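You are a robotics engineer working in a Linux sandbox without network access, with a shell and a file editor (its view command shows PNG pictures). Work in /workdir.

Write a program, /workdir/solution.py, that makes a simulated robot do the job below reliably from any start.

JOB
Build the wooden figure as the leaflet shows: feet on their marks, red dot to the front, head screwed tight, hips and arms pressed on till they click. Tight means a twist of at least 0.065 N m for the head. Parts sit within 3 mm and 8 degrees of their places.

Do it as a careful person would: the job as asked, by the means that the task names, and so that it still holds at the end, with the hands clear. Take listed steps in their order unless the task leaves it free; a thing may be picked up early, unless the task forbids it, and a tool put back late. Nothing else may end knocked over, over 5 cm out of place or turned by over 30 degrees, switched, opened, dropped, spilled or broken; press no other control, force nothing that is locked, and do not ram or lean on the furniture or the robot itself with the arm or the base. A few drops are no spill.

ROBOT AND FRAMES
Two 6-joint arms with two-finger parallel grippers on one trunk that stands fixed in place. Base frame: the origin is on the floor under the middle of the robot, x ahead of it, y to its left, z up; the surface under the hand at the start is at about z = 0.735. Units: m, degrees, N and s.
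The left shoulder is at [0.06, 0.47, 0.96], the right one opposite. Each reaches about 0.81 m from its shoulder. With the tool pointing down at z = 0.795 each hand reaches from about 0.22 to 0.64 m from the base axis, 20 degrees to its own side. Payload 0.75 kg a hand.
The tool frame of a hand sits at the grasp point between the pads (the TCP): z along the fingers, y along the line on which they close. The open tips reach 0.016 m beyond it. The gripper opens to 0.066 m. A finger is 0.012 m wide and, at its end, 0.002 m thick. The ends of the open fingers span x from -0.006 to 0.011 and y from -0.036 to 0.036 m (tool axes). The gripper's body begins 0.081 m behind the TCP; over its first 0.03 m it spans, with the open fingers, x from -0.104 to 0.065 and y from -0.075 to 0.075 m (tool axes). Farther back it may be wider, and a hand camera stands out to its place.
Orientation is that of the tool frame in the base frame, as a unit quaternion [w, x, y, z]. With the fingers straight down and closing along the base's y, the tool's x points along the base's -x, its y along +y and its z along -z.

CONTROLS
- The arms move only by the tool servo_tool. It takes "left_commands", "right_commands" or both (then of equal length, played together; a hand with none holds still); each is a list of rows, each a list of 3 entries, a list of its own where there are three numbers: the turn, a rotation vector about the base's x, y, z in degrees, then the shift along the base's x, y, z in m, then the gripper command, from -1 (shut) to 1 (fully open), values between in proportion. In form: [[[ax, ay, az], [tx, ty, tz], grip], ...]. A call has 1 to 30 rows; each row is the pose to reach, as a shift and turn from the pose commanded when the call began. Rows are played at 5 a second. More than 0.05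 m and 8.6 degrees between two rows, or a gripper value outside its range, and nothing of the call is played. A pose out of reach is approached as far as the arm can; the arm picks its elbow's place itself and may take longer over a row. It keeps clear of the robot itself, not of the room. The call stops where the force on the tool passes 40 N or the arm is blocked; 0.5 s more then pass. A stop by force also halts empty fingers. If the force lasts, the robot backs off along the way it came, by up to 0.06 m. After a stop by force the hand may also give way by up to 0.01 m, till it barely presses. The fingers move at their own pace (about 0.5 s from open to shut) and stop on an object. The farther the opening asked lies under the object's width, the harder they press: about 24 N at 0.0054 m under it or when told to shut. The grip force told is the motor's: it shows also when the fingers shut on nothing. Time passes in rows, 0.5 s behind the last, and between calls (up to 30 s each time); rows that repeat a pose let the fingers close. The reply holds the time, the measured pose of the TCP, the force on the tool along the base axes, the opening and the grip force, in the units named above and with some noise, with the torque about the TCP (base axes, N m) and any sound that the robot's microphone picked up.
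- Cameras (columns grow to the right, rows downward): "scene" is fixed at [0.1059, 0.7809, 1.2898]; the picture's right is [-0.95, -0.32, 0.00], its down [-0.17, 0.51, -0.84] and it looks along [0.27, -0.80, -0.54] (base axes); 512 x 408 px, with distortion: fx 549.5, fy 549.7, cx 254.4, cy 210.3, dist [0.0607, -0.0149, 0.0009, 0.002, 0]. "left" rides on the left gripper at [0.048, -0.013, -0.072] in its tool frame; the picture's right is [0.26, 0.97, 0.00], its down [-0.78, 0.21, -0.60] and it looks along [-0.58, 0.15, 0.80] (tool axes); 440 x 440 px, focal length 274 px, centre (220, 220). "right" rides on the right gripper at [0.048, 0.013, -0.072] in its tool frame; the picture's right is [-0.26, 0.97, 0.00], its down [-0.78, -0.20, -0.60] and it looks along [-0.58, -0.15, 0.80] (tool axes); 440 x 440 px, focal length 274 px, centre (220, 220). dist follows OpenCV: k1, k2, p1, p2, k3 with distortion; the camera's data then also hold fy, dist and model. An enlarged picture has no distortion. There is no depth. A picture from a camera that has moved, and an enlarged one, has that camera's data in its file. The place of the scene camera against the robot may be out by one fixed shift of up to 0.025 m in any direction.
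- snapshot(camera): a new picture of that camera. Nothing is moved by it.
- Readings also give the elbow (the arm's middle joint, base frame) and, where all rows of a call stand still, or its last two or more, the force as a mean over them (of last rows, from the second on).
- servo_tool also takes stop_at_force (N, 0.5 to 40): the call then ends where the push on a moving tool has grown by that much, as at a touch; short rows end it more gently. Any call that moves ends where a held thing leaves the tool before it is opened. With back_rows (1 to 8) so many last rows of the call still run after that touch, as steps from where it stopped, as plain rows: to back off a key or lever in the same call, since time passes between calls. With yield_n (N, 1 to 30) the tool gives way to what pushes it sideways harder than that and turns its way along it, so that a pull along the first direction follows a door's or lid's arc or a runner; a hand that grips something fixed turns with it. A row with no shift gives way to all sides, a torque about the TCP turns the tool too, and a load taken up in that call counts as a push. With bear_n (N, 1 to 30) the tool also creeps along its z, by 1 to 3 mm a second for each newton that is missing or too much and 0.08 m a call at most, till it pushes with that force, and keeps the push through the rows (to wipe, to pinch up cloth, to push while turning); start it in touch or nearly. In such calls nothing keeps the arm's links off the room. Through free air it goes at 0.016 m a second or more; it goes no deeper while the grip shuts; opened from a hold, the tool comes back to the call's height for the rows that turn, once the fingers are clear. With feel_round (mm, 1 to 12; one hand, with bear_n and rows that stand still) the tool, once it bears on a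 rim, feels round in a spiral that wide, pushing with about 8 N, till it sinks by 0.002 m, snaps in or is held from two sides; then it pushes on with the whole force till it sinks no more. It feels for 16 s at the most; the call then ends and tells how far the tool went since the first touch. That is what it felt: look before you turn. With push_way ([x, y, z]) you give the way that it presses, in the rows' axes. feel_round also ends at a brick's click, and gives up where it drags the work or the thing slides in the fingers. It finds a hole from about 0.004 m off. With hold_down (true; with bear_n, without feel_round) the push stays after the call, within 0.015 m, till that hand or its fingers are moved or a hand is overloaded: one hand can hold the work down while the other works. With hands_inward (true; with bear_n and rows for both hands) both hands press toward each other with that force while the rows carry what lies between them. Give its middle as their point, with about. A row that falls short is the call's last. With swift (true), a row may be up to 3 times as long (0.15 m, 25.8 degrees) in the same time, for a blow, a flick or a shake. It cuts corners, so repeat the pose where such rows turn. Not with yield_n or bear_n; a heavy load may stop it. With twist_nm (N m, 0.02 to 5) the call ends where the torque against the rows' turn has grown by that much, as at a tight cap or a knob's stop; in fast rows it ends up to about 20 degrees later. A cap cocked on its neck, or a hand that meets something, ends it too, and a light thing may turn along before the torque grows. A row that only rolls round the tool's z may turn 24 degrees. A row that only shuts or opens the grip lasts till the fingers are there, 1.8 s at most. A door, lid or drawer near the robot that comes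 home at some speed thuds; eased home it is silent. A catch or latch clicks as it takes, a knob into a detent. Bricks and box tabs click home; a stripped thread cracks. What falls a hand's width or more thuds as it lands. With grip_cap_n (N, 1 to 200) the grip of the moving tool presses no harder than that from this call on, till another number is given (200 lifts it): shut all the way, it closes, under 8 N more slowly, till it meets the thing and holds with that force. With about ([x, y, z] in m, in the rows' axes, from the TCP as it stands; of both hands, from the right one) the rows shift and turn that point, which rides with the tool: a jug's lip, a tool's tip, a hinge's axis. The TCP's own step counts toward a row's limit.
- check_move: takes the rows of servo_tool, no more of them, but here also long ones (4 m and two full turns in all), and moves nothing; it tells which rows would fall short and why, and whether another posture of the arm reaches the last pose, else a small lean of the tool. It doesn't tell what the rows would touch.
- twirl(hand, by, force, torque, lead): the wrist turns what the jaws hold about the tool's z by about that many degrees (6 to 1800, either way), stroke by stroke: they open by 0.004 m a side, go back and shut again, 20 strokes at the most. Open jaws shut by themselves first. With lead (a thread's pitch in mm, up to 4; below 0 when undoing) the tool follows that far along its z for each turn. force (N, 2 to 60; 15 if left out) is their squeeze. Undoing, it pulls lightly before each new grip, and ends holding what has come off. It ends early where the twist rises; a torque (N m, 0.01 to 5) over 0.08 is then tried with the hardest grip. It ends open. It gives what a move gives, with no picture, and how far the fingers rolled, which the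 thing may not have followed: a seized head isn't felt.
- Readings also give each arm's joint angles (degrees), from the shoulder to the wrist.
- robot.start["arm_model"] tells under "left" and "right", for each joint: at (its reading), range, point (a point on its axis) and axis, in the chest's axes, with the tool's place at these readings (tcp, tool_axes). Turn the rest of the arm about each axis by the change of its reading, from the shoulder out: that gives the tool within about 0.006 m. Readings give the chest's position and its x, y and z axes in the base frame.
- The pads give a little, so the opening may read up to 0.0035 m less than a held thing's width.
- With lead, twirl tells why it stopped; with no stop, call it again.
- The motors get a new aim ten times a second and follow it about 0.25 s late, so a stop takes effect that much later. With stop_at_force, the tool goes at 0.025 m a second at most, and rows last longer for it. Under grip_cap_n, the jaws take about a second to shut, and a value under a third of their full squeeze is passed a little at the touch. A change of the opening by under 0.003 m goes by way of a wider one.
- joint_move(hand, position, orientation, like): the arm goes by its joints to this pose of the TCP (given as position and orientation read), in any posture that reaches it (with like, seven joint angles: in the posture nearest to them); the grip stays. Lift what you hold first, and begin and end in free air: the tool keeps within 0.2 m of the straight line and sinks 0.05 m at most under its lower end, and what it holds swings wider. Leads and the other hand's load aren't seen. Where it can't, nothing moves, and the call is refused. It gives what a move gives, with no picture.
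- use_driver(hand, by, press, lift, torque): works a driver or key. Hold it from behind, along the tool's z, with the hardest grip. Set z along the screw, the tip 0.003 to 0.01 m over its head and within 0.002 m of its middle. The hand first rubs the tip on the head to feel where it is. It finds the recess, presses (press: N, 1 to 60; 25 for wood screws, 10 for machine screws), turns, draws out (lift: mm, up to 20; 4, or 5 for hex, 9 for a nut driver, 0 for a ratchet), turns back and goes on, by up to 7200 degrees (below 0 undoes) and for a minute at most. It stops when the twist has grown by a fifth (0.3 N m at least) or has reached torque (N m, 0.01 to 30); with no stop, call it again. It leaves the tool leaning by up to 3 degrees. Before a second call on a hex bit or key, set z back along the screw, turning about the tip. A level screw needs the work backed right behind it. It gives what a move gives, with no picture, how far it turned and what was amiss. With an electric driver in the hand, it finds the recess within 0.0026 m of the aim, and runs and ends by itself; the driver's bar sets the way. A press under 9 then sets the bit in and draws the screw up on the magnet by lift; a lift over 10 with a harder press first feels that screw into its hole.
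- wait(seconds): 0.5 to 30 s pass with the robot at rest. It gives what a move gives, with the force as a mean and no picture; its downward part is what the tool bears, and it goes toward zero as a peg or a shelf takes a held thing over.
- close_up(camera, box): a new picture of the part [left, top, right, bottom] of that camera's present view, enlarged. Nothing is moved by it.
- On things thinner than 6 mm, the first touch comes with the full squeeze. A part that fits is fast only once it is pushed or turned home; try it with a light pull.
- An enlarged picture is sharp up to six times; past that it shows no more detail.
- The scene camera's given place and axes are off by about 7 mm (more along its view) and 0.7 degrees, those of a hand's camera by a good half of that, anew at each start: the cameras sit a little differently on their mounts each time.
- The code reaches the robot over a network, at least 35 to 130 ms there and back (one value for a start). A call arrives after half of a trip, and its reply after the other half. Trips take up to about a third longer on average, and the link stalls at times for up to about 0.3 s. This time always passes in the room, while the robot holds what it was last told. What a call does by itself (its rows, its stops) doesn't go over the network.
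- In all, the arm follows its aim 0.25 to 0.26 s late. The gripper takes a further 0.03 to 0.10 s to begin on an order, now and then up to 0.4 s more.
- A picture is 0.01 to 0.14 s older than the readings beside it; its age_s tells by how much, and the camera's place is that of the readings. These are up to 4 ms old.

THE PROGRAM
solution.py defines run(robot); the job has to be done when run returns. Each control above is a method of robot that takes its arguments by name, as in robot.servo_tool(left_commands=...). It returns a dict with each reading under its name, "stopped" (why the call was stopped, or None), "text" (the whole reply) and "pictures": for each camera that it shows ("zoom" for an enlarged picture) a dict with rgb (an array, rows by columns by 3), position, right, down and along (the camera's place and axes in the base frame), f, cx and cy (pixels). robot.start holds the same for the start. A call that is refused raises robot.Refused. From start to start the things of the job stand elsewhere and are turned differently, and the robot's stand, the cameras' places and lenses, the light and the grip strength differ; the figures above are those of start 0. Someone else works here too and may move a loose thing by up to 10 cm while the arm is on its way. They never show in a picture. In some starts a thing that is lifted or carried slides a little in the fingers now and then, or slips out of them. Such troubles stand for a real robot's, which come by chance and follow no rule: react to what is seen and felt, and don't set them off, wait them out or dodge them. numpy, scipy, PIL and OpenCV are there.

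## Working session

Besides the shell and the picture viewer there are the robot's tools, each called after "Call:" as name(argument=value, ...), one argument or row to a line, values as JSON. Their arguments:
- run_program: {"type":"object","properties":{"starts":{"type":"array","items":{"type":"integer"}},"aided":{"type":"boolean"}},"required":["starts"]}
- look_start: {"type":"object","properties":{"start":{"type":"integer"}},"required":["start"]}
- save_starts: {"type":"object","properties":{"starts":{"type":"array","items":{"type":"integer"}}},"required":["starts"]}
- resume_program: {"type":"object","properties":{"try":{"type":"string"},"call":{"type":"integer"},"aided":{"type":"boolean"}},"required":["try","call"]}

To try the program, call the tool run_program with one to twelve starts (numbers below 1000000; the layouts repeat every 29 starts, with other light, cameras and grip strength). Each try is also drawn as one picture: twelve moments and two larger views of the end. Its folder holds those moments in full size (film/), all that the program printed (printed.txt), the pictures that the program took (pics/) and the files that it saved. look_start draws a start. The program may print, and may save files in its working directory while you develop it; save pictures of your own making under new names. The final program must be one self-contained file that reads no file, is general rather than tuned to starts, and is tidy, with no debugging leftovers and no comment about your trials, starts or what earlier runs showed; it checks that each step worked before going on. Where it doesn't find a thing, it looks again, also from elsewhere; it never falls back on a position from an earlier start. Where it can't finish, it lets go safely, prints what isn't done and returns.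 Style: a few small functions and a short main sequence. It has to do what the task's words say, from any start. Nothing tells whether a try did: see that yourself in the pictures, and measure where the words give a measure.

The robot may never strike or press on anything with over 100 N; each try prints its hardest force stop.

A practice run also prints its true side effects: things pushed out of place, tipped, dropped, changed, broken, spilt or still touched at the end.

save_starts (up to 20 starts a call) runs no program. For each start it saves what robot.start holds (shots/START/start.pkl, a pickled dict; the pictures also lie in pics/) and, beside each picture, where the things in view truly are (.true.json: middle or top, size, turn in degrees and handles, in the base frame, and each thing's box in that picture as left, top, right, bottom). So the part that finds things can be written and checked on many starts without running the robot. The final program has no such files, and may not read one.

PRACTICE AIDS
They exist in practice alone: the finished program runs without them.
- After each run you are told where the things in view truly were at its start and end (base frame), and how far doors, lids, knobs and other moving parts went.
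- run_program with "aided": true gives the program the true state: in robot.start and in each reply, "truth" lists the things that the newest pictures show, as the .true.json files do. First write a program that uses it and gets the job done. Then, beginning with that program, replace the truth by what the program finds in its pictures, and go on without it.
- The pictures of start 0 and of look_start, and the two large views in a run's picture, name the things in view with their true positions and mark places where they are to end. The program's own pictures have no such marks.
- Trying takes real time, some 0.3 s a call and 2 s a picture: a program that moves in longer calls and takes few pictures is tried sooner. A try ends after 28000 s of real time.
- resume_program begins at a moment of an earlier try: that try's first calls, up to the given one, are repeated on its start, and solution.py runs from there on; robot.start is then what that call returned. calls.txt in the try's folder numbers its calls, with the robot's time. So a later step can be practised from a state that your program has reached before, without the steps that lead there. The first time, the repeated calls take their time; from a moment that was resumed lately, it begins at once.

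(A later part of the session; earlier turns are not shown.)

```bash
cd /workdir; cat src/h_plan.py src/j_main.py
```

```text
# ---------------------------------------------------------------- choosing grasps and viewpoints

ALL_ROUND = np.arange(0, 360, 15)

# Where the fingers meet a part (mm), the frame in which they point down at no lean, their azimuths in it, the width
# between them, how far their tips reach past that place, and a penalty; from 1 on, the grip only serves on the table.
Grip = namedtuple("Grip", "place frame azimuths width depths penalty")


def limb_grips(*rows):
    """Grips on a flat arm from its front and back, from the rows (x, z, slope of the limb, width, penalty)."""
    return [Grip((x, 0, z), spin(1, rad(slope)) @ spin(0, rad(face)), (0, 180), width, (4,), penalty)
            for x, z, slope, width, penalty in rows for face in (-90, 90)]


GRIPS = {
    "shin": [Grip((0, 0, 45), np.eye(4), ALL_ROUND, 17.1, (9, 5), 0)],
    "thigh": [Grip((0, 0, 39), np.eye(4), ALL_ROUND, 21.3, (10, 6), 0)],
    "hips": [Grip((0, 0, 41), np.eye(4), (0, 90, 180, 270), 4.9, (8, 5), 0),
             Grip((0, 0, 9), np.eye(4), (0, 180), 30.4, (5,), 0.6), Grip((0, 0, 9), np.eye(4), (90, 270), 50, (6,), 1),
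             Grip((0, 0, 72), np.eye(4), (0, 90, 180, 270), 4.9, (4,), 1)],
    "waist": [Grip((0, 0, 7.5), np.eye(4), ALL_ROUND, 24, (4.5,), 0)],
    "chest": [Grip((0, 0, 31), np.eye(4), (0, 180), 29.2, (11,), 0), Grip((0, 0, 11), np.eye(4), (90, 270), 38.5, (5,), 0.8),
              *(Grip((0, 0, 21), spin(0, rad(face)), (0, 180), 42, (6,), 1) for face in (-90, 90))],
    "neck": [Grip((0, 0, 6.3), np.eye(4), ALL_ROUND, 14, (3.5,), 0)],
    "head": [Grip((0, 0, 19.5), np.eye(4), ALL_ROUND, 25.7, (11, 6), 0)],
    "hanging arm": limb_grips((18.7, -35, 72.3, 11.2, 0), (13, -17, 72.3, 13.8, 1), (22.7, -54, 81.6, 11.8, 1)),
    "waving arm": limb_grips((-15.5, 1.3, 4.6, 13.8, 0), (-31, 2.6, 4.6, 12.2, 1), (-51.2, 13.1, 53, 11.8, 1)),
    "base": [Grip((0, 0, z), np.eye(4), (90, 270), 29.6, (9,), 0) for z in (40, 70, 100)],
    "steady": [Grip((0, 0, 9), np.eye(4), (0, 180), 30.4, (12,), 0), Grip((0, 0, 9), np.eye(4), (90, 270), 50, (9,), 0.3)],
}
ROUND = ("thigh", "waist", "neck", "head")
SPARE, APPROACH = 0.013, 0.035

Grasp = namedtuple("Grasp", "tool width penalty")


@cache
def grasps_of(name, purpose=None):
    """Tool poses in a part's frame at which the gripper is clear of the part, with widths and penalties."""
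    found, tree = [], cKDTree(skin_of(SHAPES[name]))
    skews = [] if name in (*ROUND, "shin", "base") or purpose else [spin(axis, rad(a)) for axis in (0, 2) for a in (-20, 20)]
    for grip in GRIPS[purpose or name]:
        azimuth, lean = grid(grip.azimuths, np.arange(-150, 151, 10))
        square = shift(*np.array(grip.place) / 1000) @ grip.frame @ tool_turn(azimuth, lean)
        variants = [(square, depth, grip.penalty + 0.25 * k) for k, depth in enumerate(grip.depths)]
        variants += [(square[lean % 20 == 10] @ skew, grip.depths[-1], 1.3) for skew in skews]
        for turns, depth, penalty in variants:
            tools = turns @ shift(0 if name == "head" else -0.0033, 0, (depth - 16) / 1000)
            centres = apply(tools, BALLS[:, :3] + np.outer(BALLS[:, 4], [0, grip.width / 2000 + 0.0015, 0]))
            clear = (tree.query(centres, distance_upper_bound=0.047)[0] > BALLS[:, 3]).all(1)
            found += [(T, grip.width / 1000, penalty) for T in tools[clear]]
    return Grasp(*map(np.array, zip(*found)))


def merit(hand, room, paths, openings):
    """How good each path of tool poses (n x k) is for reach and clearance; -inf where it will not do."""
    keys = np.c_[np.rint(paths[:, 0, :3].reshape(len(paths), -1) * 3000), np.rint(openings * 1e4)] + 0.0
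    _, first, back = np.unique(keys, axis=0, return_index=True, return_inverse=True)
    q, reach = hand.solve(paths[first])
    reach, gaps, openings = reach.min(1), np.full(len(first), 0.03), openings[first]
    gaps[WRIST * -paths[first, 0, 2, 2] + paths[first, 0, 2, 3] < TABLE + 0.046] = 0
    for k, opening in itertools.product(range(q.shape[1]), np.unique(openings)):
        alive = (reach > rad(2)) & (gaps > 0.0004) & (openings == opening)
        if alive.any():
            gaps[alive] = np.minimum(gaps[alive], room.clearance(hand, q[alive, k], opening, lift=0.004))
    score = np.minimum(reach / rad(18), 1) + 1.5 * np.sqrt(np.clip(gaps / 0.008, 0, 1))
    return np.where((reach > rad(2)) & (gaps > 0.0004), score, -np.inf)[back.ravel()]


def lean_of(T):
    """The tool's lean in degrees, counted positive where the hand camera is on the lower side."""
    return deg(np.arccos(np.clip(-T[..., 2, 2], -1, 1))) * np.where(T[..., 2, 0] < 0.1, 1, -1)


Plan = namedtuple("Plan", "score hand thing grasp width goal drop")


def pick_merit(world, hand, thing, grasps):
    tools = thing.pose @ grasps.tool
    paths = np.stack([tools, backed(tools, 0.015), backed(tools, APPROACH), raised(tools, 0.03)], 1)
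    return merit(hand, world.room(), paths, grasps.width + SPARE) - grasps.penalty - 0.4 * (lean_of(tools) / 45) ** 2


def place_merit(world, hand, thing, tools, widths, drop):
    """Merit of lowering a part by the drop to these tool poses, letting go and drawing back."""
    low = raised(tools, 0.001)
    paths = np.stack([low, backed(low, 0.02), backed(low, 0.045)] + [raised(tools, h) for h in (drop / 2, drop + 0.003, drop + 0.016)], 1)
    return merit(hand, world.room([thing]), paths, widths + 0.006)


def plans_for(world, hands, thing, goals, step=None):
    """Ways to take a part with one grasp to the goal poses, on the table or for a step, best first."""
    grasps, plans, screwed = grasps_of(thing.name), [], step is not None and step.name == "head"
    drop = step.slide / 1000 if step else 0.006
    for hand in hands:
        picks = pick_merit(world, hand, thing, grasps)
        usable = (picks > -np.inf) & (grasps.penalty < (1 if step else 2))
        g, k = (a.ravel() for a in np.meshgrid(np.arange(len(goals)), np.flatnonzero(usable)))
        tools = goals[g] @ grasps.tool[k]
        fits = abs(lean_of(tools)) < (2 if screwed else 120)
        g, k, tools = g[fits], k[fits], tools[fits]
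        if len(k):
            score = picks[k] + place_merit(world, hand, thing, tools, grasps.width[k], drop)
            score -= 0.5 * np.minimum(abs(lean_of(tools) - 28) / 45, 1.5) ** 2 + 0.1 * screwed * hand.solve(tools)[0][:, 5]
            order = np.argsort(-score)
            best = set(order[:6]) | set(order[np.unique(g[order], return_index=True)[1]])
            plans += [Plan(score[n], hand, thing, grasps.tool[k[n]], grasps.width[k[n]], goals[g[n]], drop)
                      for n in best if score[n] > -np.inf]
    return sorted(plans, key=lambda plan: -plan.score)


def passable(world, plan):
    """Whether the hand has free paths to the part, and with the part to above its goal."""
    hand, thing, start = plan.hand, plan.thing, plan.thing.pose @ plan.grasp
    stops = home(hand), backed(start, APPROACH), raised(start, 0.03), raised(plan.goal @ plan.grasp, plan.drop + 0.016)
    q, load = hand.solve(np.array(stops))[0], load_of(thing, inv(plan.grasp))
    return route(hand, world.room(), q[0], q[1], plan.width + SPARE) is not None and (
        world.holds(thing.name, thing.pose) or route(hand, world.room([thing]), q[2], q[3], plan.width, load) is not None)


def best_of(world, plans):
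    """The best passable plan, or after setbacks one of the better ones; None if there is none."""
    plans = sorted(plans, key=lambda plan: 0.3 * world.setbacks * RANDOM.random() - plan.score)
    return next((plan for plan in plans[:25] if passable(world, plan)), None)


def free_spots(world, without, radius, worth):
    """Places on the bare table with that much room around them, ranked by the room and by worth(places)."""
    spots, points = MAP[::2, ::2].reshape(-1, 3), world.room(without).tree.data
    edge = ndimage.distance_transform_edt(world.ground == TABLE)[::2, ::2].ravel() * CELL
    low, tall = (cKDTree(points[points[:, 2] > TABLE + height, :2]).query(spots[:, :2])[0] for height in (-0.01, 0.12))
    spare = np.min([low, edge, spots[:, 0] - STAND[0]], 0) - radius
    score, chosen = np.minimum(spare, 0.04) + 0.5 * np.minimum(tall - radius, 0.13) + worth(spots), []
    for k in np.argsort(-np.where(spare > 0.005, score, -9))[:(spare > 0.005).sum()]:
        if len(chosen) < 14 and all(norm(spots[k] - spot) > 0.035 for spot in chosen):
            chosen.append(spots[k])
    return chosen


def reaches_to(places):
    """The level distances of places from the nearer and from the farther shoulder."""
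    return np.sort([norm((places - shoulder(side))[..., :2], axis=-1) for side in SIDE], 0)


def resting_poses(world, thing):
    """Sets of poses at free spots, turned every way, in which a part stands upright or lies as it did."""
    rests = [np.eye(4)] * (not thing.name.endswith("arm")) + [placed(thing.pose, np.zeros(3))] * int(thing.pose[2, 2] < 0.45)
    sets = []
    for rest in rests:
        points = apply(rest, skin_of(thing.shape))
        middle = np.r_[(points.min(0) + points.max(0))[:2] / 2, points[:, 2].min()]
        spots = free_spots(world, [thing], norm((points - middle)[:, :2], axis=1).max(),
                           lambda places: np.minimum(places[:, 0], 0.27) - 0.5 * np.maximum(reaches_to(places)[1], 0.56))
        sets += [(k, shift(*spot) @ spin(2, rad(ALL_ROUND[::2])) @ shift(*-middle) @ rest) for k, spot in enumerate(spots)]
    return [poses for _, poses in sorted(sets, key=lambda item: item[0])]


def standing_plans(world, hands, thing):
    """Ways to take a part and to stand it upright, or lay an arm flat, at its own place."""
    upright = shift(*thing.middle[:2], TABLE) @ spin(2, rad(ALL_ROUND[::3]))
    return plans_for(world, hands, thing, thing.pose[None] if thing.name.endswith("arm") else upright)


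def relay_plans(world, hands, thing, onward):
    """Ways to put a part elsewhere on the table, scored also by the plans that onward(part) then finds."""
    found, pose = [], thing.pose
    for count, goals in enumerate(resting_poses(world, thing)):
        scores = {}
        for plan in plans_for(world, hands, thing, goals):
            key = 0 if thing.name in ROUND and goals[0, 2, 2] > 0.99 else plan.goal.tobytes()
            if key not in scores:
                thing.pose = plan.goal
                scores[key], thing.pose = max((after.score for after in onward(thing)), default=-np.inf), pose
            found += [plan._replace(score=min(plan.score, scores[key]))] * int(scores[key] > -np.inf)
        if any(plan.score > 4 - 0.25 * count for plan in found):
            break
    return found


def handiness(places, fronts=(-1, 0)):
    """How well both hands can work on a figure that stands at these places and faces these ways; 0 at best."""
    near, far = reaches_to(places)
    askew = np.arccos(np.clip(-np.asarray(fronts)[..., 0], -1, 1))
    flaws = (near - 0.505) / 0.01, (far - 0.6) / 0.06, (0.3 - places[..., 0]) / 0.05, askew / rad(35) - 0.2
    return -sum(np.maximum(flaw, 0) for flaw in flaws)


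def in_the_way(things, places):
    """For each thing, whether it would be in the way of the base at each of the places."""
    return np.array([cKDTree(thing.skin[:, :2]).query(places[..., :2])[0] < 0.071 for thing in things])


def base_site(world, base):
    """The handiest place for the base at which few parts are in the way; its present place if that is nearly as good."""
    def worth(places):
        crowd = in_the_way([thing for thing in world.loose if thing is not base], places).sum(0)
        return handiness(places) - 0.5 * crowd - 2 * norm((places - base.pose[:3, 3])[..., :2], axis=-1)

    spots = free_spots(world, world.loose, 0.062, lambda places: 0.1 * worth(places))
    return spots[0] if spots and worth(spots[0]) > handiness(base.pose[:3, 3]) + 0.6 else base.pose[:3, 3]


def base_plans(world, hands, base, site):
    """Ways to bring the base to the site and to turn it to face the robot, or at least more nearly so."""
    goals = shift(*site[:2], DISC) @ spin(2, rad(90 + np.array([0, -15, 15, -45, 45, -90, 90, -135, 135, 180])))
    gains = handiness(goals[:, :3, 3], goals[:, :2, 1]) - handiness(base.pose[:3, 3], base.pose[:2, 1])
    return [plan._replace(score=plan.score + 1.5 * handiness(site, plan.goal[:2, 1]))
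            for plan in plans_for(world, hands, base, goals[gains > 0.4])]


def observer_post(world, hand, tools, point):
    """A pose from which the other hand sees the point from the side while this hand passes these poses."""
    observer = hand.other
    azimuth, lean, roll, distance, dip = grid(ALL_ROUND, (5, 20, 35, 50), (-35, 0, 35), (0.17, 0.22, 0.29), (4, 20))
    poses = observer.aimed(point, tool_turn(azimuth, lean, roll), distance, dip)
    q, reach = observer.solve(poses)
    sight = unit((poses @ observer.mount)[:, :3, 3] - point)
    own = unit(((tools[0] @ hand.mount)[:3, 3] - point) * [1, 1, 0])
    score = (2 * np.minimum(abs(sight @ np.cross(own, UP)), 0.9) - 2.5 * abs(sight[:, 2] - 0.2) - 3 * distance
             + 0.4 * np.minimum(reach / rad(15), 1) - abs(roll) / 300 - 0.05 * abs(q - observer.q).max(1))
    worker = hand.solve(tools)[0]
    things = [thing.skin for thing in world.figure + world.loose if thing is not hand.held]
    room = Room([world.fixed, arm_skin(hand, worker, 0.04)] + things)
    blinds = Room([arm_skin(hand, worker[0], hand.opening, 0)] + things)
    order = np.argsort(-np.where(reach > rad(4), score, -99))[:(reach > rad(4)).sum()]
    for batch in np.array_split(order, len(order) // 60 + 1):
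        rays = point + sight[batch, None] * np.linspace(0.03, 0.15, 21)[:, None]
        good = (room.clearance(observer, q[batch], observer.opening) > 0.014) & (blinds.distance(rays).min(1) > 0.006)
        for k in batch[good][:3]:
            if route(observer, world.room([hand.held], observer), observer.q, q[k], observer.opening) is not None:
                return poses[k]
    raise Trouble("there is no place to watch from")


# ---------------------------------------------------------------- the job

def carry_out(world, hands, step):
    """Does one step of the leaflet, and checks it."""
    fitting = Fitting(world, fetch(world, hands, step), step)
    hand = fitting.hand
    if world.holds(step.name, fitting.thing.pose):
        fitting.watch()
    else:
        fitting.approach()
        fitting.engage()
    if step.name == "head":
        screw_on(world, hand)
    else:
        fitting.lower(0.003)
        fitting.close_look()
        fitting.press() if step.name in ("hips", "hanging arm", "waving arm") else fitting.lower(-0.004)
    let_go(hand)
    if step.name == "head":
        let_go(hand.other)
    fitting.check()
    world.loose.remove(fitting.thing)
    world.done.append(step)
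    world.base, world.clicks, world.setbacks = level(world.base), hand.rig.clicks, 0


def put_away(world, hand):
    """Sets the held thing down at a free spot, or else where it came from."""
    thing = hand.held
    hand.line(raised(hand.tool, 0.012))
    goals = np.concatenate([thing.pose[None]] + list(resting_poses(world, thing) if thing.name != "base" else []))
    tools = goals @ inv(hand.hold)
    score = place_merit(world, hand, thing, tools, np.full(len(goals), hand.opening + 0.003), 0.01)
    set_down(world, hand, goals[np.argmax(score + goals[:, 2, 2] - 0.02 * np.arange(len(goals)))])


def clear_hands(world, hands):
    """Lets go of everything safely, and takes the hands out of the way."""
    for hand in hands:
        if hand.held and hand.opening > 0.0015 and not world.holds(hand.held.name, hand.tool @ hand.hold):
            put_away(world, hand)
        elif hand.held or hand.grip == -1:
            let_go(hand)
    for hand in sorted(hands, key=lambda hand: -hand.tool[2, 3]):
        travel_home(world, hand)


def build(world, hands):
    """Looks over the table and does all the steps that are left."""
    if world.base is None:
        calibrate(world, hands)
    else:
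        inspect(world, hands)
    survey(world, hands)
    if not world.done and not any(world.holds(thing.name, thing.pose) for thing in world.loose):
        shift_base(world, hands)
    for step in STEPS[len(world.done):]:
        carry_out(world, hands, step)


def run(robot):
    rig, world = Rig(robot), World()
    while world.setbacks < 6 and world.done != STEPS:
        for task in (build, clear_hands):
            try:
                task(world, rig.hands)
            except (Trouble, ValueError, IndexError) as trouble:
                print("Setback:", trouble)
                world.setbacks += 1
    left = [step.name for step in STEPS[len(world.done):]]
    print("Not done: " + ", ".join(left) if left else "The figure is built.")
```

```bash
cd /workdir; cat src/i_handle.py dev/common.py; cat build.py; ls dev
```

```text
# ---------------------------------------------------------------- picking parts up and putting them on

TIGHT = 0.11
COARSE, FINE = [0.008, 0.006, 0.004, 0.003, 0.002], [0.003, 0.002, 0.0012, 0.0007, 0.0005]


def turns_of(name):
    """Turns about its upright axis that leave a part as it is."""
    return spin(2, rad(ALL_ROUND if name in ROUND else [0, 180] if name == "hips" else [0]))


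def refind(world, hand, thing, reaches):
    """Corrects the pose of a loose part from a close look; tells how much of its outline was found."""
    view = hand.look(thing.middle, 0.022 + norm(thing.skin - thing.middle, axis=1).max())
    tilt = 0.006 if thing.pose[2, 2] > 0.9999 else 0.025
    return refine(world, [view], thing, [tilt, tilt, 0.06, 0.004, 0.004, 0.0007], reaches)


def pick(world, plan):
    """Takes hold of a part, and lifts it unless it is on the figure."""
    hand, thing = plan.hand, plan.thing
    travel_home(world, hand.other)
    hand.open_to(plan.width + SPARE)
    travel(world, hand, backed(thing.pose @ plan.grasp, APPROACH), 0.003)
    if refind(world, hand, thing, COARSE + FINE[2:]) < 0.36:
        raise Trouble(f"the {thing.name} is not where it was")
    hand.settle(backed(thing.pose @ plan.grasp, 0.018), 0.002, 2)
    refind(world, hand, thing, FINE)
    hand.line(backed(thing.pose @ plan.grasp, 0.002), 0.008)
    hand.settle(thing.pose @ plan.grasp, 0.001)
    hand.open_to(0)
    if not -0.0045 < hand.opening - plan.width < 0.003:
        raise Trouble(f"the fingers did not get hold of the {thing.name}")
    hand.held, hand.hold = thing, inv(hand.tool) @ thing.pose
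    hand.hold[:3, 3] = np.where([0, 1, 0], inv(plan.grasp)[:3, 3], hand.hold[:3, 3])
    if not world.holds(thing.name, thing.pose):
        hand.line(raised(hand.tool, 0.03), 0.008)


def let_go(hand):
    if hand.held:
        hand.held.pose, hand.held = hand.tool @ hand.hold, None
    hand.open_to(hand.opening + 0.009)
    hand.line(backed(hand.tool, 0.045))


def set_down(world, hand, goal):
    """Puts the held thing on the table at the goal pose."""
    thing, tool = hand.held, goal @ inv(hand.hold)
    travel(world, hand, raised(tool, 0.02), 0.002)
    hand.settle(raised(tool, 0.004), 0.0015, 2)
    hand.line(raised(tool, -0.002), 0.003, touching=True)
    let_go(hand)
    thing.pose = placed(goal, np.r_[thing.pose[:2, 3], goal[2, 3]])


def move_over(world, plans):
    """Carries out the best of the plans to put a thing elsewhere on the table; tells whether there was one."""
    plan = best_of(world, plans)
    if plan:
        pick(world, plan)
        set_down(world, plan.hand, plan.goal)
    return plan is not None


def shift_base(world, hands):
    """Takes the bare base by its rods and sets it where both hands work well, facing the robot."""
    base, parts, ground = Thing("base", world.base), world.loose, world.ground
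    world.base, world.loose = None, parts + [base]
    try:
        site = base_site(world, base)
        if norm(site - base.pose[:3, 3]) > 0:
            world.ground = np.where(norm((MAP - site)[..., :2], axis=2) < 0.095, np.nan, ground)
            for part in itertools.compress(parts, in_the_way(parts, site)):
                move_over(world, relay_plans(world, hands, part, partial(standing_plans, world, hands)))
        for _ in range(3):
            if not move_over(world, base_plans(world, hands, base, site)):
                break
    finally:
        world.base, world.loose, world.ground = level(base.pose), parts, ground


def fetch(world, hands, step):
    """Takes a part for the step with a grasp that serves to put it on, if need be after moving it over."""
    things = [thing for thing in world.loose if thing.name == step.name]
    placed_on = [thing for thing in things if world.holds(thing.name, thing.pose)]
    goals = world.seat(step) @ turns_of(step.name)
    if placed_on:
        things, goals = placed_on, goals[[norm(turn_of(goals @ inv(placed_on[0].pose)), axis=1).argmin()]]

    def plans(thing):
        return plans_for(world, hands, thing, goals, step)

    for _ in range(4):
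        direct = best_of(world, [plan for thing in things for plan in plans(thing)])
        if direct:
            pick(world, direct)
            return direct
        if placed_on or not any(move_over(world, relay_plans(world, hands, thing, onward))
                                for onward in (plans, partial(standing_plans, world, hands)) for thing in things):
            break
    raise Trouble(f"there is no way to bring the {step.name} to the figure")


class Fitting:
    """Puts the part in one hand onto the figure, while the other hand's camera watches from the side."""

    def __init__(self, world, plan, step):
        self.world, self.hand, self.thing, self.step = world, plan.hand, plan.thing, step
        self.turn, self.slide = inv(world.seat(step)) @ plan.goal, step.slide / 1000
        self.bias, self.post, self.views = np.zeros(6), None, []

    def tool_at(self, height):
        """The tool pose that holds the part in line, at a height above its seat."""
        return self.world.seat(self.step) @ shift(0, 0, height) @ self.turn @ inv(self.hand.hold)

    def miss(self):
        """Where the part is, as a turn and shift from its seat in the seat's axes."""
        return gap(self.turn, inv(self.world.seat(self.step)) @ self.hand.tool @ self.hand.hold)

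    def measure(self, windows, reaches):
        """Fits the figure and the held part to pictures of the windows (hand, point, radius)."""
        world, hand = self.world, self.hand
        self.views = views = [looker.look(point, radius) for looker, point, radius in windows]
        part, pivot = hand.tool @ hand.hold, shift(*windows[0][1])
        around = [(BACKGROUND[thing.name], thing.pose) for thing in world.loose if thing is not self.thing]

        def base(x):
            return nudge(pivot, x[:6]) @ inv(pivot) @ world.base

        def scene(x):
            things = [(self.thing.shape, nudge(part, x[6:12]))] + world.bodies(base(x), x[18:]) + around
            return [view.bodies(things, nudge(view.camera, x[12:18] * (looker is not hand)))
                    for view, (looker, _, _) in zip(views, windows)]

        spread = np.r_[0.004, 0.004, 0.02, [0.003] * 2, 0.002, [0.05] * 3, [0.002] * 3, [0.004] * 3, [0.002] * 3, SLACK]
        result = fit(views, scene, spread, reaches, np.r_[np.zeros(12), self.bias, world.slack])
        world.base, world.slack = base(result.x), result.x[18:]
        hand.hold, self.bias = inv(hand.tool) @ nudge(part, result.x[6:12]), result.x[12:18]
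        if self.thing.name in ROUND:
            self.turn = spin(2, heading((inv(world.seat(self.step)) @ hand.tool @ hand.hold)[:, 0]))
        return share([s[0] for s in result.support]), share([b for s in result.support for b in s[1:2 + len(world.done)]])

    def close_look(self):
        hand, name = self.hand, self.thing.name
        point = (hand.tool @ hand.hold)[:3, 3] + (-0.005 if name.endswith("arm") else 0.008) * UP
        windows = [(looker, point, 0.035 if name in ("neck", "waist") else 0.05) for looker in (hand, hand.other)]
        if name.endswith("arm"):
            windows = [(hand, point - 0.025 * UP, 0.07), (hand.other, point, 0.025),
                       (hand.other, apply(self.world.base, 0.18 * UP), 0.07)]
        return self.measure(windows, FINE)

    def watch(self):
        """Brings the other hand to its post, and takes the measure of the figure and the part."""
        world, hand, seated = self.world, self.hand, self.tool_at(0)
        passes = np.array([hand.tool, self.tool_at(self.slide / 2), seated, backed(seated, 0.045)])
        self.post = observer_post(world, hand, passes, world.tip(self.step))
        travel(world, hand.other, self.post, 0.01)
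        centre = (world.tip(self.step) + world.base[:3, 3]) / 2
        part, figure = self.measure([(looker, centre + 0.01 * UP, 0.07 + 0.7 * (centre[2] - DISC))
                                     for looker in (hand, hand.other)], COARSE)
        if part < 0.3 or figure < 0.3:
            raise Trouble("the figure or the held part is not where it should be")
        self.close_look()

    def approach(self):
        """Brings the part over the tip and lines it up."""
        world, hand = self.world, self.hand
        confirm_base(world, hand.other)
        travel(world, hand, self.tool_at(self.slide + 0.016), 0.003)
        self.watch()
        if self.thing.name == "chest" and dot_balance(self.views, Thing("chest", hand.tool @ hand.hold)) < -0.6:
            raise Trouble("the red dot is not at the front")
        hand.settle(self.tool_at(self.slide + 0.006), 0.0015, 2)

    def engage(self):
        """Lowers the part till the tip is inside it."""
        hand = self.hand
        for attempt in range(8):
            self.close_look()
            hand.settle(self.tool_at(self.slide + 0.003), 0.0008, 3)
            hand.line(self.tool_at(self.slide - 0.007), 0.003, touching=True)
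            if self.miss()[5] < self.slide - 0.005:
                return
            self.close_look()
            if self.miss()[5] < self.slide - 0.0015 and norm(self.miss()[3:5]) < 0.0016:
                return
            hand.line(raised(hand.tool, 0.007))
        raise Trouble(f"the {self.thing.name} does not go on")

    def lower(self, height):
        """Slides the part down to a height above its seat, in stages; where it sticks, it is lined up anew."""
        for _ in range(14):
            stage = max(self.miss()[5] - 0.025, height)
            self.hand.line(self.tool_at(stage), 0.006, touching=True)
            if self.miss()[5] > max(stage, 0) + 0.005:
                self.hand.line(self.tool_at(self.miss()[5] + 0.003))
                self.close_look()
                self.hand.settle(self.tool_at(self.miss()[5]), 0.0008, 2)
            elif stage == height:
                return
        raise Trouble(f"the {self.thing.name} does not slide down")

    def press(self):
        """Pushes the part down harder and harder, keeping it in line, till it has clicked."""
        lead = np.zeros(6)
        for depth in np.arange(0.003, 0.04, 0.004):
            self.hand.line(nudge(self.tool_at(-depth), lead), 0.004, touching=True)
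            if self.hand.rig.clicks > self.world.clicks:
                return self.hand.line(self.tool_at(0))
            lead[:5] += 0.7 * gap(self.hand.tool, self.tool_at(0))[:5]
        raise Trouble(f"the {self.thing.name} does not click")

    def check(self):
        """Looks whether the part, now let go, sits in its place."""
        travel(self.world, self.hand.other, self.post, 0.01)
        self.hand.hold = inv(self.hand.tool) @ self.thing.pose
        found, _ = self.close_look()
        self.thing.pose, miss = self.hand.tool @ self.hand.hold, self.miss()
        if found < 0.3 or norm(miss[3:]) > 0.0028 or abs(miss[2]) > rad(5.5):
            raise Trouble(f"the {self.thing.name} does not sit in its place")


def swept_by(hand):
    """Joint angles that the last joint passes in a whole stroke."""
    return np.c_[np.tile(hand.q[:5], (12, 1)), rad(np.arange(-165, 180, 30))]


def steady(world, hand):
    """Takes hold of the figure by its hips, clear of the other hand's strokes."""
    hips, grasps = world.figure[5], grasps_of("hips", "steady")
    room = Room([world.room().tree.data, arm_skin(hand.other, swept_by(hand.other), 0.04)])
    tools = hips.pose @ grasps.tool
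    score = merit(hand, room, np.stack([backed(tools, back) for back in (0, 0.02, APPROACH + 0.01)], 1), grasps.width + SPARE)
    score -= grasps.penalty + abs(lean_of(tools) - 70) / 60
    if score.max() == -np.inf:
        raise Trouble("the hips cannot be held")
    grasp, width = grasps.tool[score.argmax()], grasps.width[score.argmax()]
    hand.open_to(width + SPARE)
    travel(world, hand, backed(hips.pose @ grasp, APPROACH + 0.01), 0.003)
    hand.line(backed(hips.pose @ grasp, 0.002), 0.008)
    hand.settle(hips.pose @ grasp, 0.001)
    hand.open_to(0)
    if abs(hand.opening - width) > 0.006:
        raise Trouble("the fingers did not get hold of the hips")


def screw_on(world, hand):
    """Turns the head in long strokes till a fresh grip can no longer turn it with the tightening twist."""
    grip, width = raised(hand.tool, -0.003), hand.opening
    steady(world, hand.other)
    trial = False
    for stroke in range(16):
        angle, step = (rad(40), 4) if trial else (rad(160) - hand.q[5], 18)
        firm = "torque" in (hand.roll(angle, step, twist_nm=TIGHT)["stopped"] or "")
        if firm and trial:
            return
        trial = firm
        hand.open_to(width + 0.013)
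        hand.roll(rad(-150) - hand.q[5], 23)
        hand.settle(grip @ spin(2, heading((inv(grip) @ hand.tool)[:, 0])), 0.0025, 2)
        hand.open_to(0)
        if abs(hand.opening - width) > 0.004:
            raise Trouble("the head is not between the fingers")
    raise Trouble("the head does not get tight")
# ======== DEV ========
import pickle,time,traceback,os,sys
np.set_printoptions(precision=2,suppress=True,linewidth=200)
MM=np.array([57.2958]*3+[1000]*3)
class D: n=0;calls=0;rig=None;truth={};log=None;tag='';views=[];save_fits=True
def dbg(*a):
    if D.log is None: D.log=open('log.txt','a',buffering=1)
    print(f"[{D.calls} {D.rig.readings.get('time_s',0) if D.rig else 0:.0f}s cpu{time.process_time():.0f}]",*a,file=D.log)
_call=Rig.call
def call(self,control,**k):
    D.rig=self;r=_call(self,control,**k);D.calls+=1
    for t in r.get('truth') or []: D.truth[(t['name'],)+((tuple(np.round(t['centre'],2)),) if t['name'] in('thigh','shin with foot') else ())]=t
    extra=[l for l in r['text'].split('\n') if l and not l.startswith(('time_s','left_','right_','chest ','left joints allow','right joints allow','truth')) ]
    if control in('snapshot','close_up'): extra=[l for l in extra if 'click' in l or 'sound' in l or 'thud' in l]
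    if extra or r['stopped']: dbg('   ',control,{a:b for a,b in k.items() if 'commands' not in a},r['stopped'],' | '.join(extra)[:600])
    return r
Rig.call=call
def overlay(view,bodies):
    im=view.rgb.copy()
    for r in visible_edges(view,bodies,6):
        u=view.project(apply(bodies[int(r[0])][1],r[2:5]));cv2.circle(im,tuple(np.rint(u*8).astype(int)),7,[(0,255,0),(255,0,255),(255,0,0),(0,255,255),(255,0,0)][int(r[1])],-1,cv2.LINE_AA,3)
    return im[::-1,::-1].copy()
def shot(name,ims):
    os.makedirs('dbg',exist_ok=True);D.n+=1
    cv2.imwrite(f'dbg/{D.calls:04d}_{D.n:03d}_{name}.jpg',np.hstack(ims)[...,::-1],[1,88])
def checkpoint(name,rig,world,**extra):
    st=dict(hands=[{k:v for k,v in h.__dict__.items() if k not in('rig','held','look')} for h in rig.hands],held=[world.loose.index(h.held) if h.held in world.loose else None for h in rig.hands],
            things=[{k:v for k,v in t.__dict__.items() if k!='shape'} for t in world.loose],ndone=len(world.done),world={k:v for k,v in world.__dict__.items() if k not in('done','loose')},
            readings={k:v for k,v in rig.readings.items() if k not in('pictures','arm_model')},calls=D.calls,clicks=rig.clicks,extra=extra)
    pickle.dump(st,open(f'ck_{D.calls:04d}_{name}.pkl','wb'));dbg('CHECKPOINT',name,D.calls)
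def restore(robot,path):
    st=pickle.load(open(path,'rb'));robot.start.update({**st['readings'],**robot.start});rig=Rig(robot);world=World();D.calls=st['calls'];D.rig=rig;rig.clicks=st['clicks']
    things=[]
    for d in st['things']: t=Thing(d['name'],d['pose']);t.__dict__.update(d);things.append(t)
    world.__dict__.update(st['world'])
    world.done=STEPS[:st['ndone']];world.loose=things
    for h,d,k in zip(rig.hands,st['hands'],st['held']): h.__dict__.update(d);h.held=None if k is None else things[k]
    return rig,world,st['extra']
def tr(name):
    t=[t for t in D.rig.readings.get('truth') or [] if t['name']==name]
    return t and (t[0]['centre'],t[0].get('yaw'),t[0].get('tilt'))
NAMES={'shin with foot':'shin','thigh':'thigh','waist ball':'waist','chest piece':'chest','neck':'neck','hips with spine':'hips','head':'head','hanging arm':'hanging arm','waving arm':'waving arm'}
def truth_world(world,truth):
    world.loose=[];fixed=[]
    for t in truth:
        n=NAMES.get(t['name']);c=t['centre'];R=spin(2,rad(t.get('yaw',0)+180))
        if n and n.endswith('arm'):
            mid=(11.9,-43.6) if n[0]=='h' else (-34.9,20.4)
            world.loose.append(Thing(n,shift(c[0],c[1],.7425)@R@spin(0,np.pi/2)@shift(-mid[0]/1e3,0,-mid[1]/1e3)))
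        elif n:
            h={'shin':56,'thigh':56,'waist':14,'chest':42,'neck':11,'hips':103,'head':34}[n]/2000
            world.loose.append(Thing(n,shift(*c)@R@spin(0,rad(t['tilt']))@shift(0,-.009*(n=='shin'),-h)))
        elif 'board' in t['name']:
            s=t['size'];fixed.append(apply(shift(c[0],c[1],TABLE)@R,Lump(box((-s[0]*500,s[0]*500),(-s[1]*500,s[1]*500),(0,12))).skin))
        elif t['name']=='leaflet':
            u,v=np.mgrid[-.21:.21:.008,-1:1:.02];fixed.append(apply(shift(c[0],c[1],TABLE)@R,np.c_[u.ravel(),v.ravel()*.0965,(1-abs(v.ravel()))*.265]))
        elif 'shirt' in t['name']:
            u,v=np.mgrid[-.12:.12:.008,-.11:.11:.008];fixed.append(np.c_[c[0]+u.ravel(),c[1]+v.ravel(),0*u.ravel()+.8])
    world.fixed=np.vstack(fixed)
def fdebug(): pass
def wrap_log(owner,name,fmt):
    f=getattr(owner,name) if owner else globals()[name]
    def g(*a,**k):
        r=f(*a,**k);s=fmt(r,*a,**k)
        if s: dbg(name,s)
        return r
    if owner: setattr(owner,name,g)
    else: globals()[name]=g
def on_figure():
    T=D.rig.readings.get('truth') or [];b=[t for t in T if t['name']=='figure base']
    if b: D.base=b[0]
    if not hasattr(D,'base'): return ''
    B=shift(*D.base['centre'][:2],DISC)@spin(2,rad(D.base['yaw']+180));o=[]
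    for t in T:
        p=apply(inv(B),np.array(t['centre']))*1e3
        if t['name'] in NAMES and norm(p[:2])<(90 if p[2]>60 else 40): o.append(f"{t['name'][:3]}({p[0]:.0f},{p[1]:.0f},{p[2]:.0f} y{(t.get('yaw',0)-D.base['yaw']+180)%360-180:.0f} t{t.get('tilt')})")
    return f"base{D.base['centre'][:2]} y{D.base['yaw']} "+' '.join(o)
def mlog(r,s,*a,**k):
    w,h=s.world,s.hand;things=[(s.thing.shape,h.tool@h.hold)]+w.bodies(w.base,w.slack)
    shot(s.thing.name.split()[0],[overlay(v,v.bodies(things,nudge(v.camera,s.bias*(n>0)))) for n,v in enumerate(s.views)])
    return f'{np.round(r,2)} miss {s.miss()*MM} hips {w.slack[:3]*57.3} chest {w.slack[6:9]*57.3}'
wrap_log(Fitting,'measure',mlog)
wrap_log(Fitting,'engage',lambda r,s:f'miss {s.miss()*MM}')
wrap_log(Fitting,'lower',lambda r,s,h:f'{h} miss {s.miss()*MM}')
wrap_log(Fitting,'check',lambda r,s:f'OK {s.step.name} miss {s.miss()*MM} TRUE {on_figure()}')
wrap_log(Hand,'roll',lambda r,h,a,s,**k:k and f'{deg(a):.0f} q6 {deg(h.q[5]):.0f} z {h.tool[2,3]:.4f} M {h.read("moment")}')
wrap_log(None,'set_down',lambda r,w,h,g:f'at {g[:3,3]} miss')
wrap_log(None,'pick',lambda r,w,p:f'{p.thing.name} width {p.hand.opening*1e3:.1f}/{p.width*1e3:.1f} hold err {gap(inv(p.grasp),p.hand.hold)*MM}')
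wrap_log(None,'best_of',lambda p,w,P:(f'{p.thing.name} {p.hand.side} score {p.score:.2f} at {p.thing.middle} lean {lean_of(p.thing.pose@p.grasp):.0f}->{lean_of(p.goal@p.grasp):.0f} goal {p.goal[:3,3]}' if p else f'none of {len(P)}'))
def flog(r,w,h,e=None):
    return w.base is not None and (f'{h.side} '+(f'{gap(w.base,r[0])*MM}' if r else 'NOT FOUND'))
wrap_log(None,'find_base',flog)
_refind=refind
def refind(world,hand,thing,reaches):
    p=thing.pose.copy();look=hand.look;V=[];hand.look=lambda *a:V.append(look(*a)) or V[-1]
    try: r=_refind(world,hand,thing,reaches)
    finally: del hand.look
    shot('find',[overlay(V[0],V[0].bodies([(thing.shape,thing.pose)]+world.background([thing])))]);dbg('refind',thing.name,round(r,2),gap(p,thing.pose)*MM);return r
def pack(V): return [(None,{k:x for k,x in v.__dict__.items() if k in('rgb','f','centre','size','camera','cast')},[T for _,T in v.fingers]+[inv(v.camera)@T for _,T in v.other_hand]) for v in V]
_map=map_table
def map_table(world,views): D.wide=views;return _map(world,views)
_adopt=adopt_parts
def adopt_parts(world,views,spots):
    before=[(t.name,t.pose) for t in world.loose];_adopt(world,views,spots);o=[]
    T=[t for t in D.truth.values() if t['name'] in NAMES]
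    for g in world.loose:
        t=min(T,key=lambda t:norm(t['centre'][:2]-g.middle[:2])) if T else None;tl=deg(np.arccos(np.clip(g.pose[2,2],-1,1)))
        if t and (NAMES[t['name']]!=g.name or norm(t['centre'][:2]-g.middle[:2])>.02 or abs(tl-t['tilt'])>3): o.append(f"{g.name} {tl:.0f} vs {t['name']} {t['tilt']}")
    dbg('adopt spots',len(spots),'missing',missing_parts(world),'odd',o)
    if not before or o or missing_parts(world): pickle.dump((pack(D.wide+views),list(D.truth.values()),world.base,len(world.done)),open(f'survey_{D.calls:04d}.pkl','wb'))
_init=Trouble.__init__
def tinit(self,*a):
    _init(self,*a);dbg('TROUBLE',*a,[f.name for f in traceback.extract_stack()[:-1] if f.filename.endswith('solution.py') and f.name not in('g','run','<genexpr>')][-5:],'TRUE',on_figure())
Trouble.__init__=tinit
def staged(name,label):
    f=globals()[name]
    def g(world,hands,*a):
        checkpoint(label(world),hands[0].rig,world);return f(world,hands,*a)
    globals()[name]=g
staged('carry_out',lambda w:f'step{len(w.done)}');staged('shift_base',lambda w:'shift');staged('survey',lambda w:'survey');staged('clear_hands',lambda w:'clear')
_build=build
def build(world,hands):
    stage,D.stage=getattr(D,'stage',None),None
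    try:
        if stage is None: return _build(world,hands)
        if stage=='clear': clear_hands(world,hands);return _build(world,hands)
        if stage=='survey': survey(world,hands)
        if stage in('survey','shift') and not world.done: shift_base(world,hands)
        for step in STEPS[len(world.done):]: carry_out(world,hands,step)
    except Trouble: raise
    except Exception: dbg('EXC',traceback.format_exc());raise
_run=run
def run(robot):
    global Rig,World
    if robot.start['time_s']>1:
        import glob
        for path in sorted(glob.glob('/workdir/runs/*/ck_*_*.pkl'),reverse=True):
            r=pickle.load(open(path,'rb'))['readings']
            if abs(r['time_s']-robot.start['time_s'])<3 and norm(np.r_[r['left_position'],r['right_position']]-np.r_[robot.start['left_position'],robot.start['right_position']])<0.002: break
        else: print('no checkpoint');return
        rig,world,_=restore(robot,path);D.stage=path.split('_')[-1][:-4];dbg('RESUME',path);Rig,World=(lambda r:rig),(lambda:world)
    _run(robot);dbg('END',on_figure())
import glob,sys
src=''.join(open(f).read() for f in sorted(glob.glob('/workdir/src/*.py')))
if len(sys.argv)>1: src+='\n\n'+open('/workdir/dev/common.py').read()+'\n\n'+open(f'/workdir/dev/{sys.argv[1]}.py').read()
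open('/workdir/solution.py','w').write(src);compile(src,'solution.py','exec');print(len(src.splitlines()),'lines')
a1.py
cal.py
common.py
full.py
h1.py
h2.py
h3.py
sv.py
```

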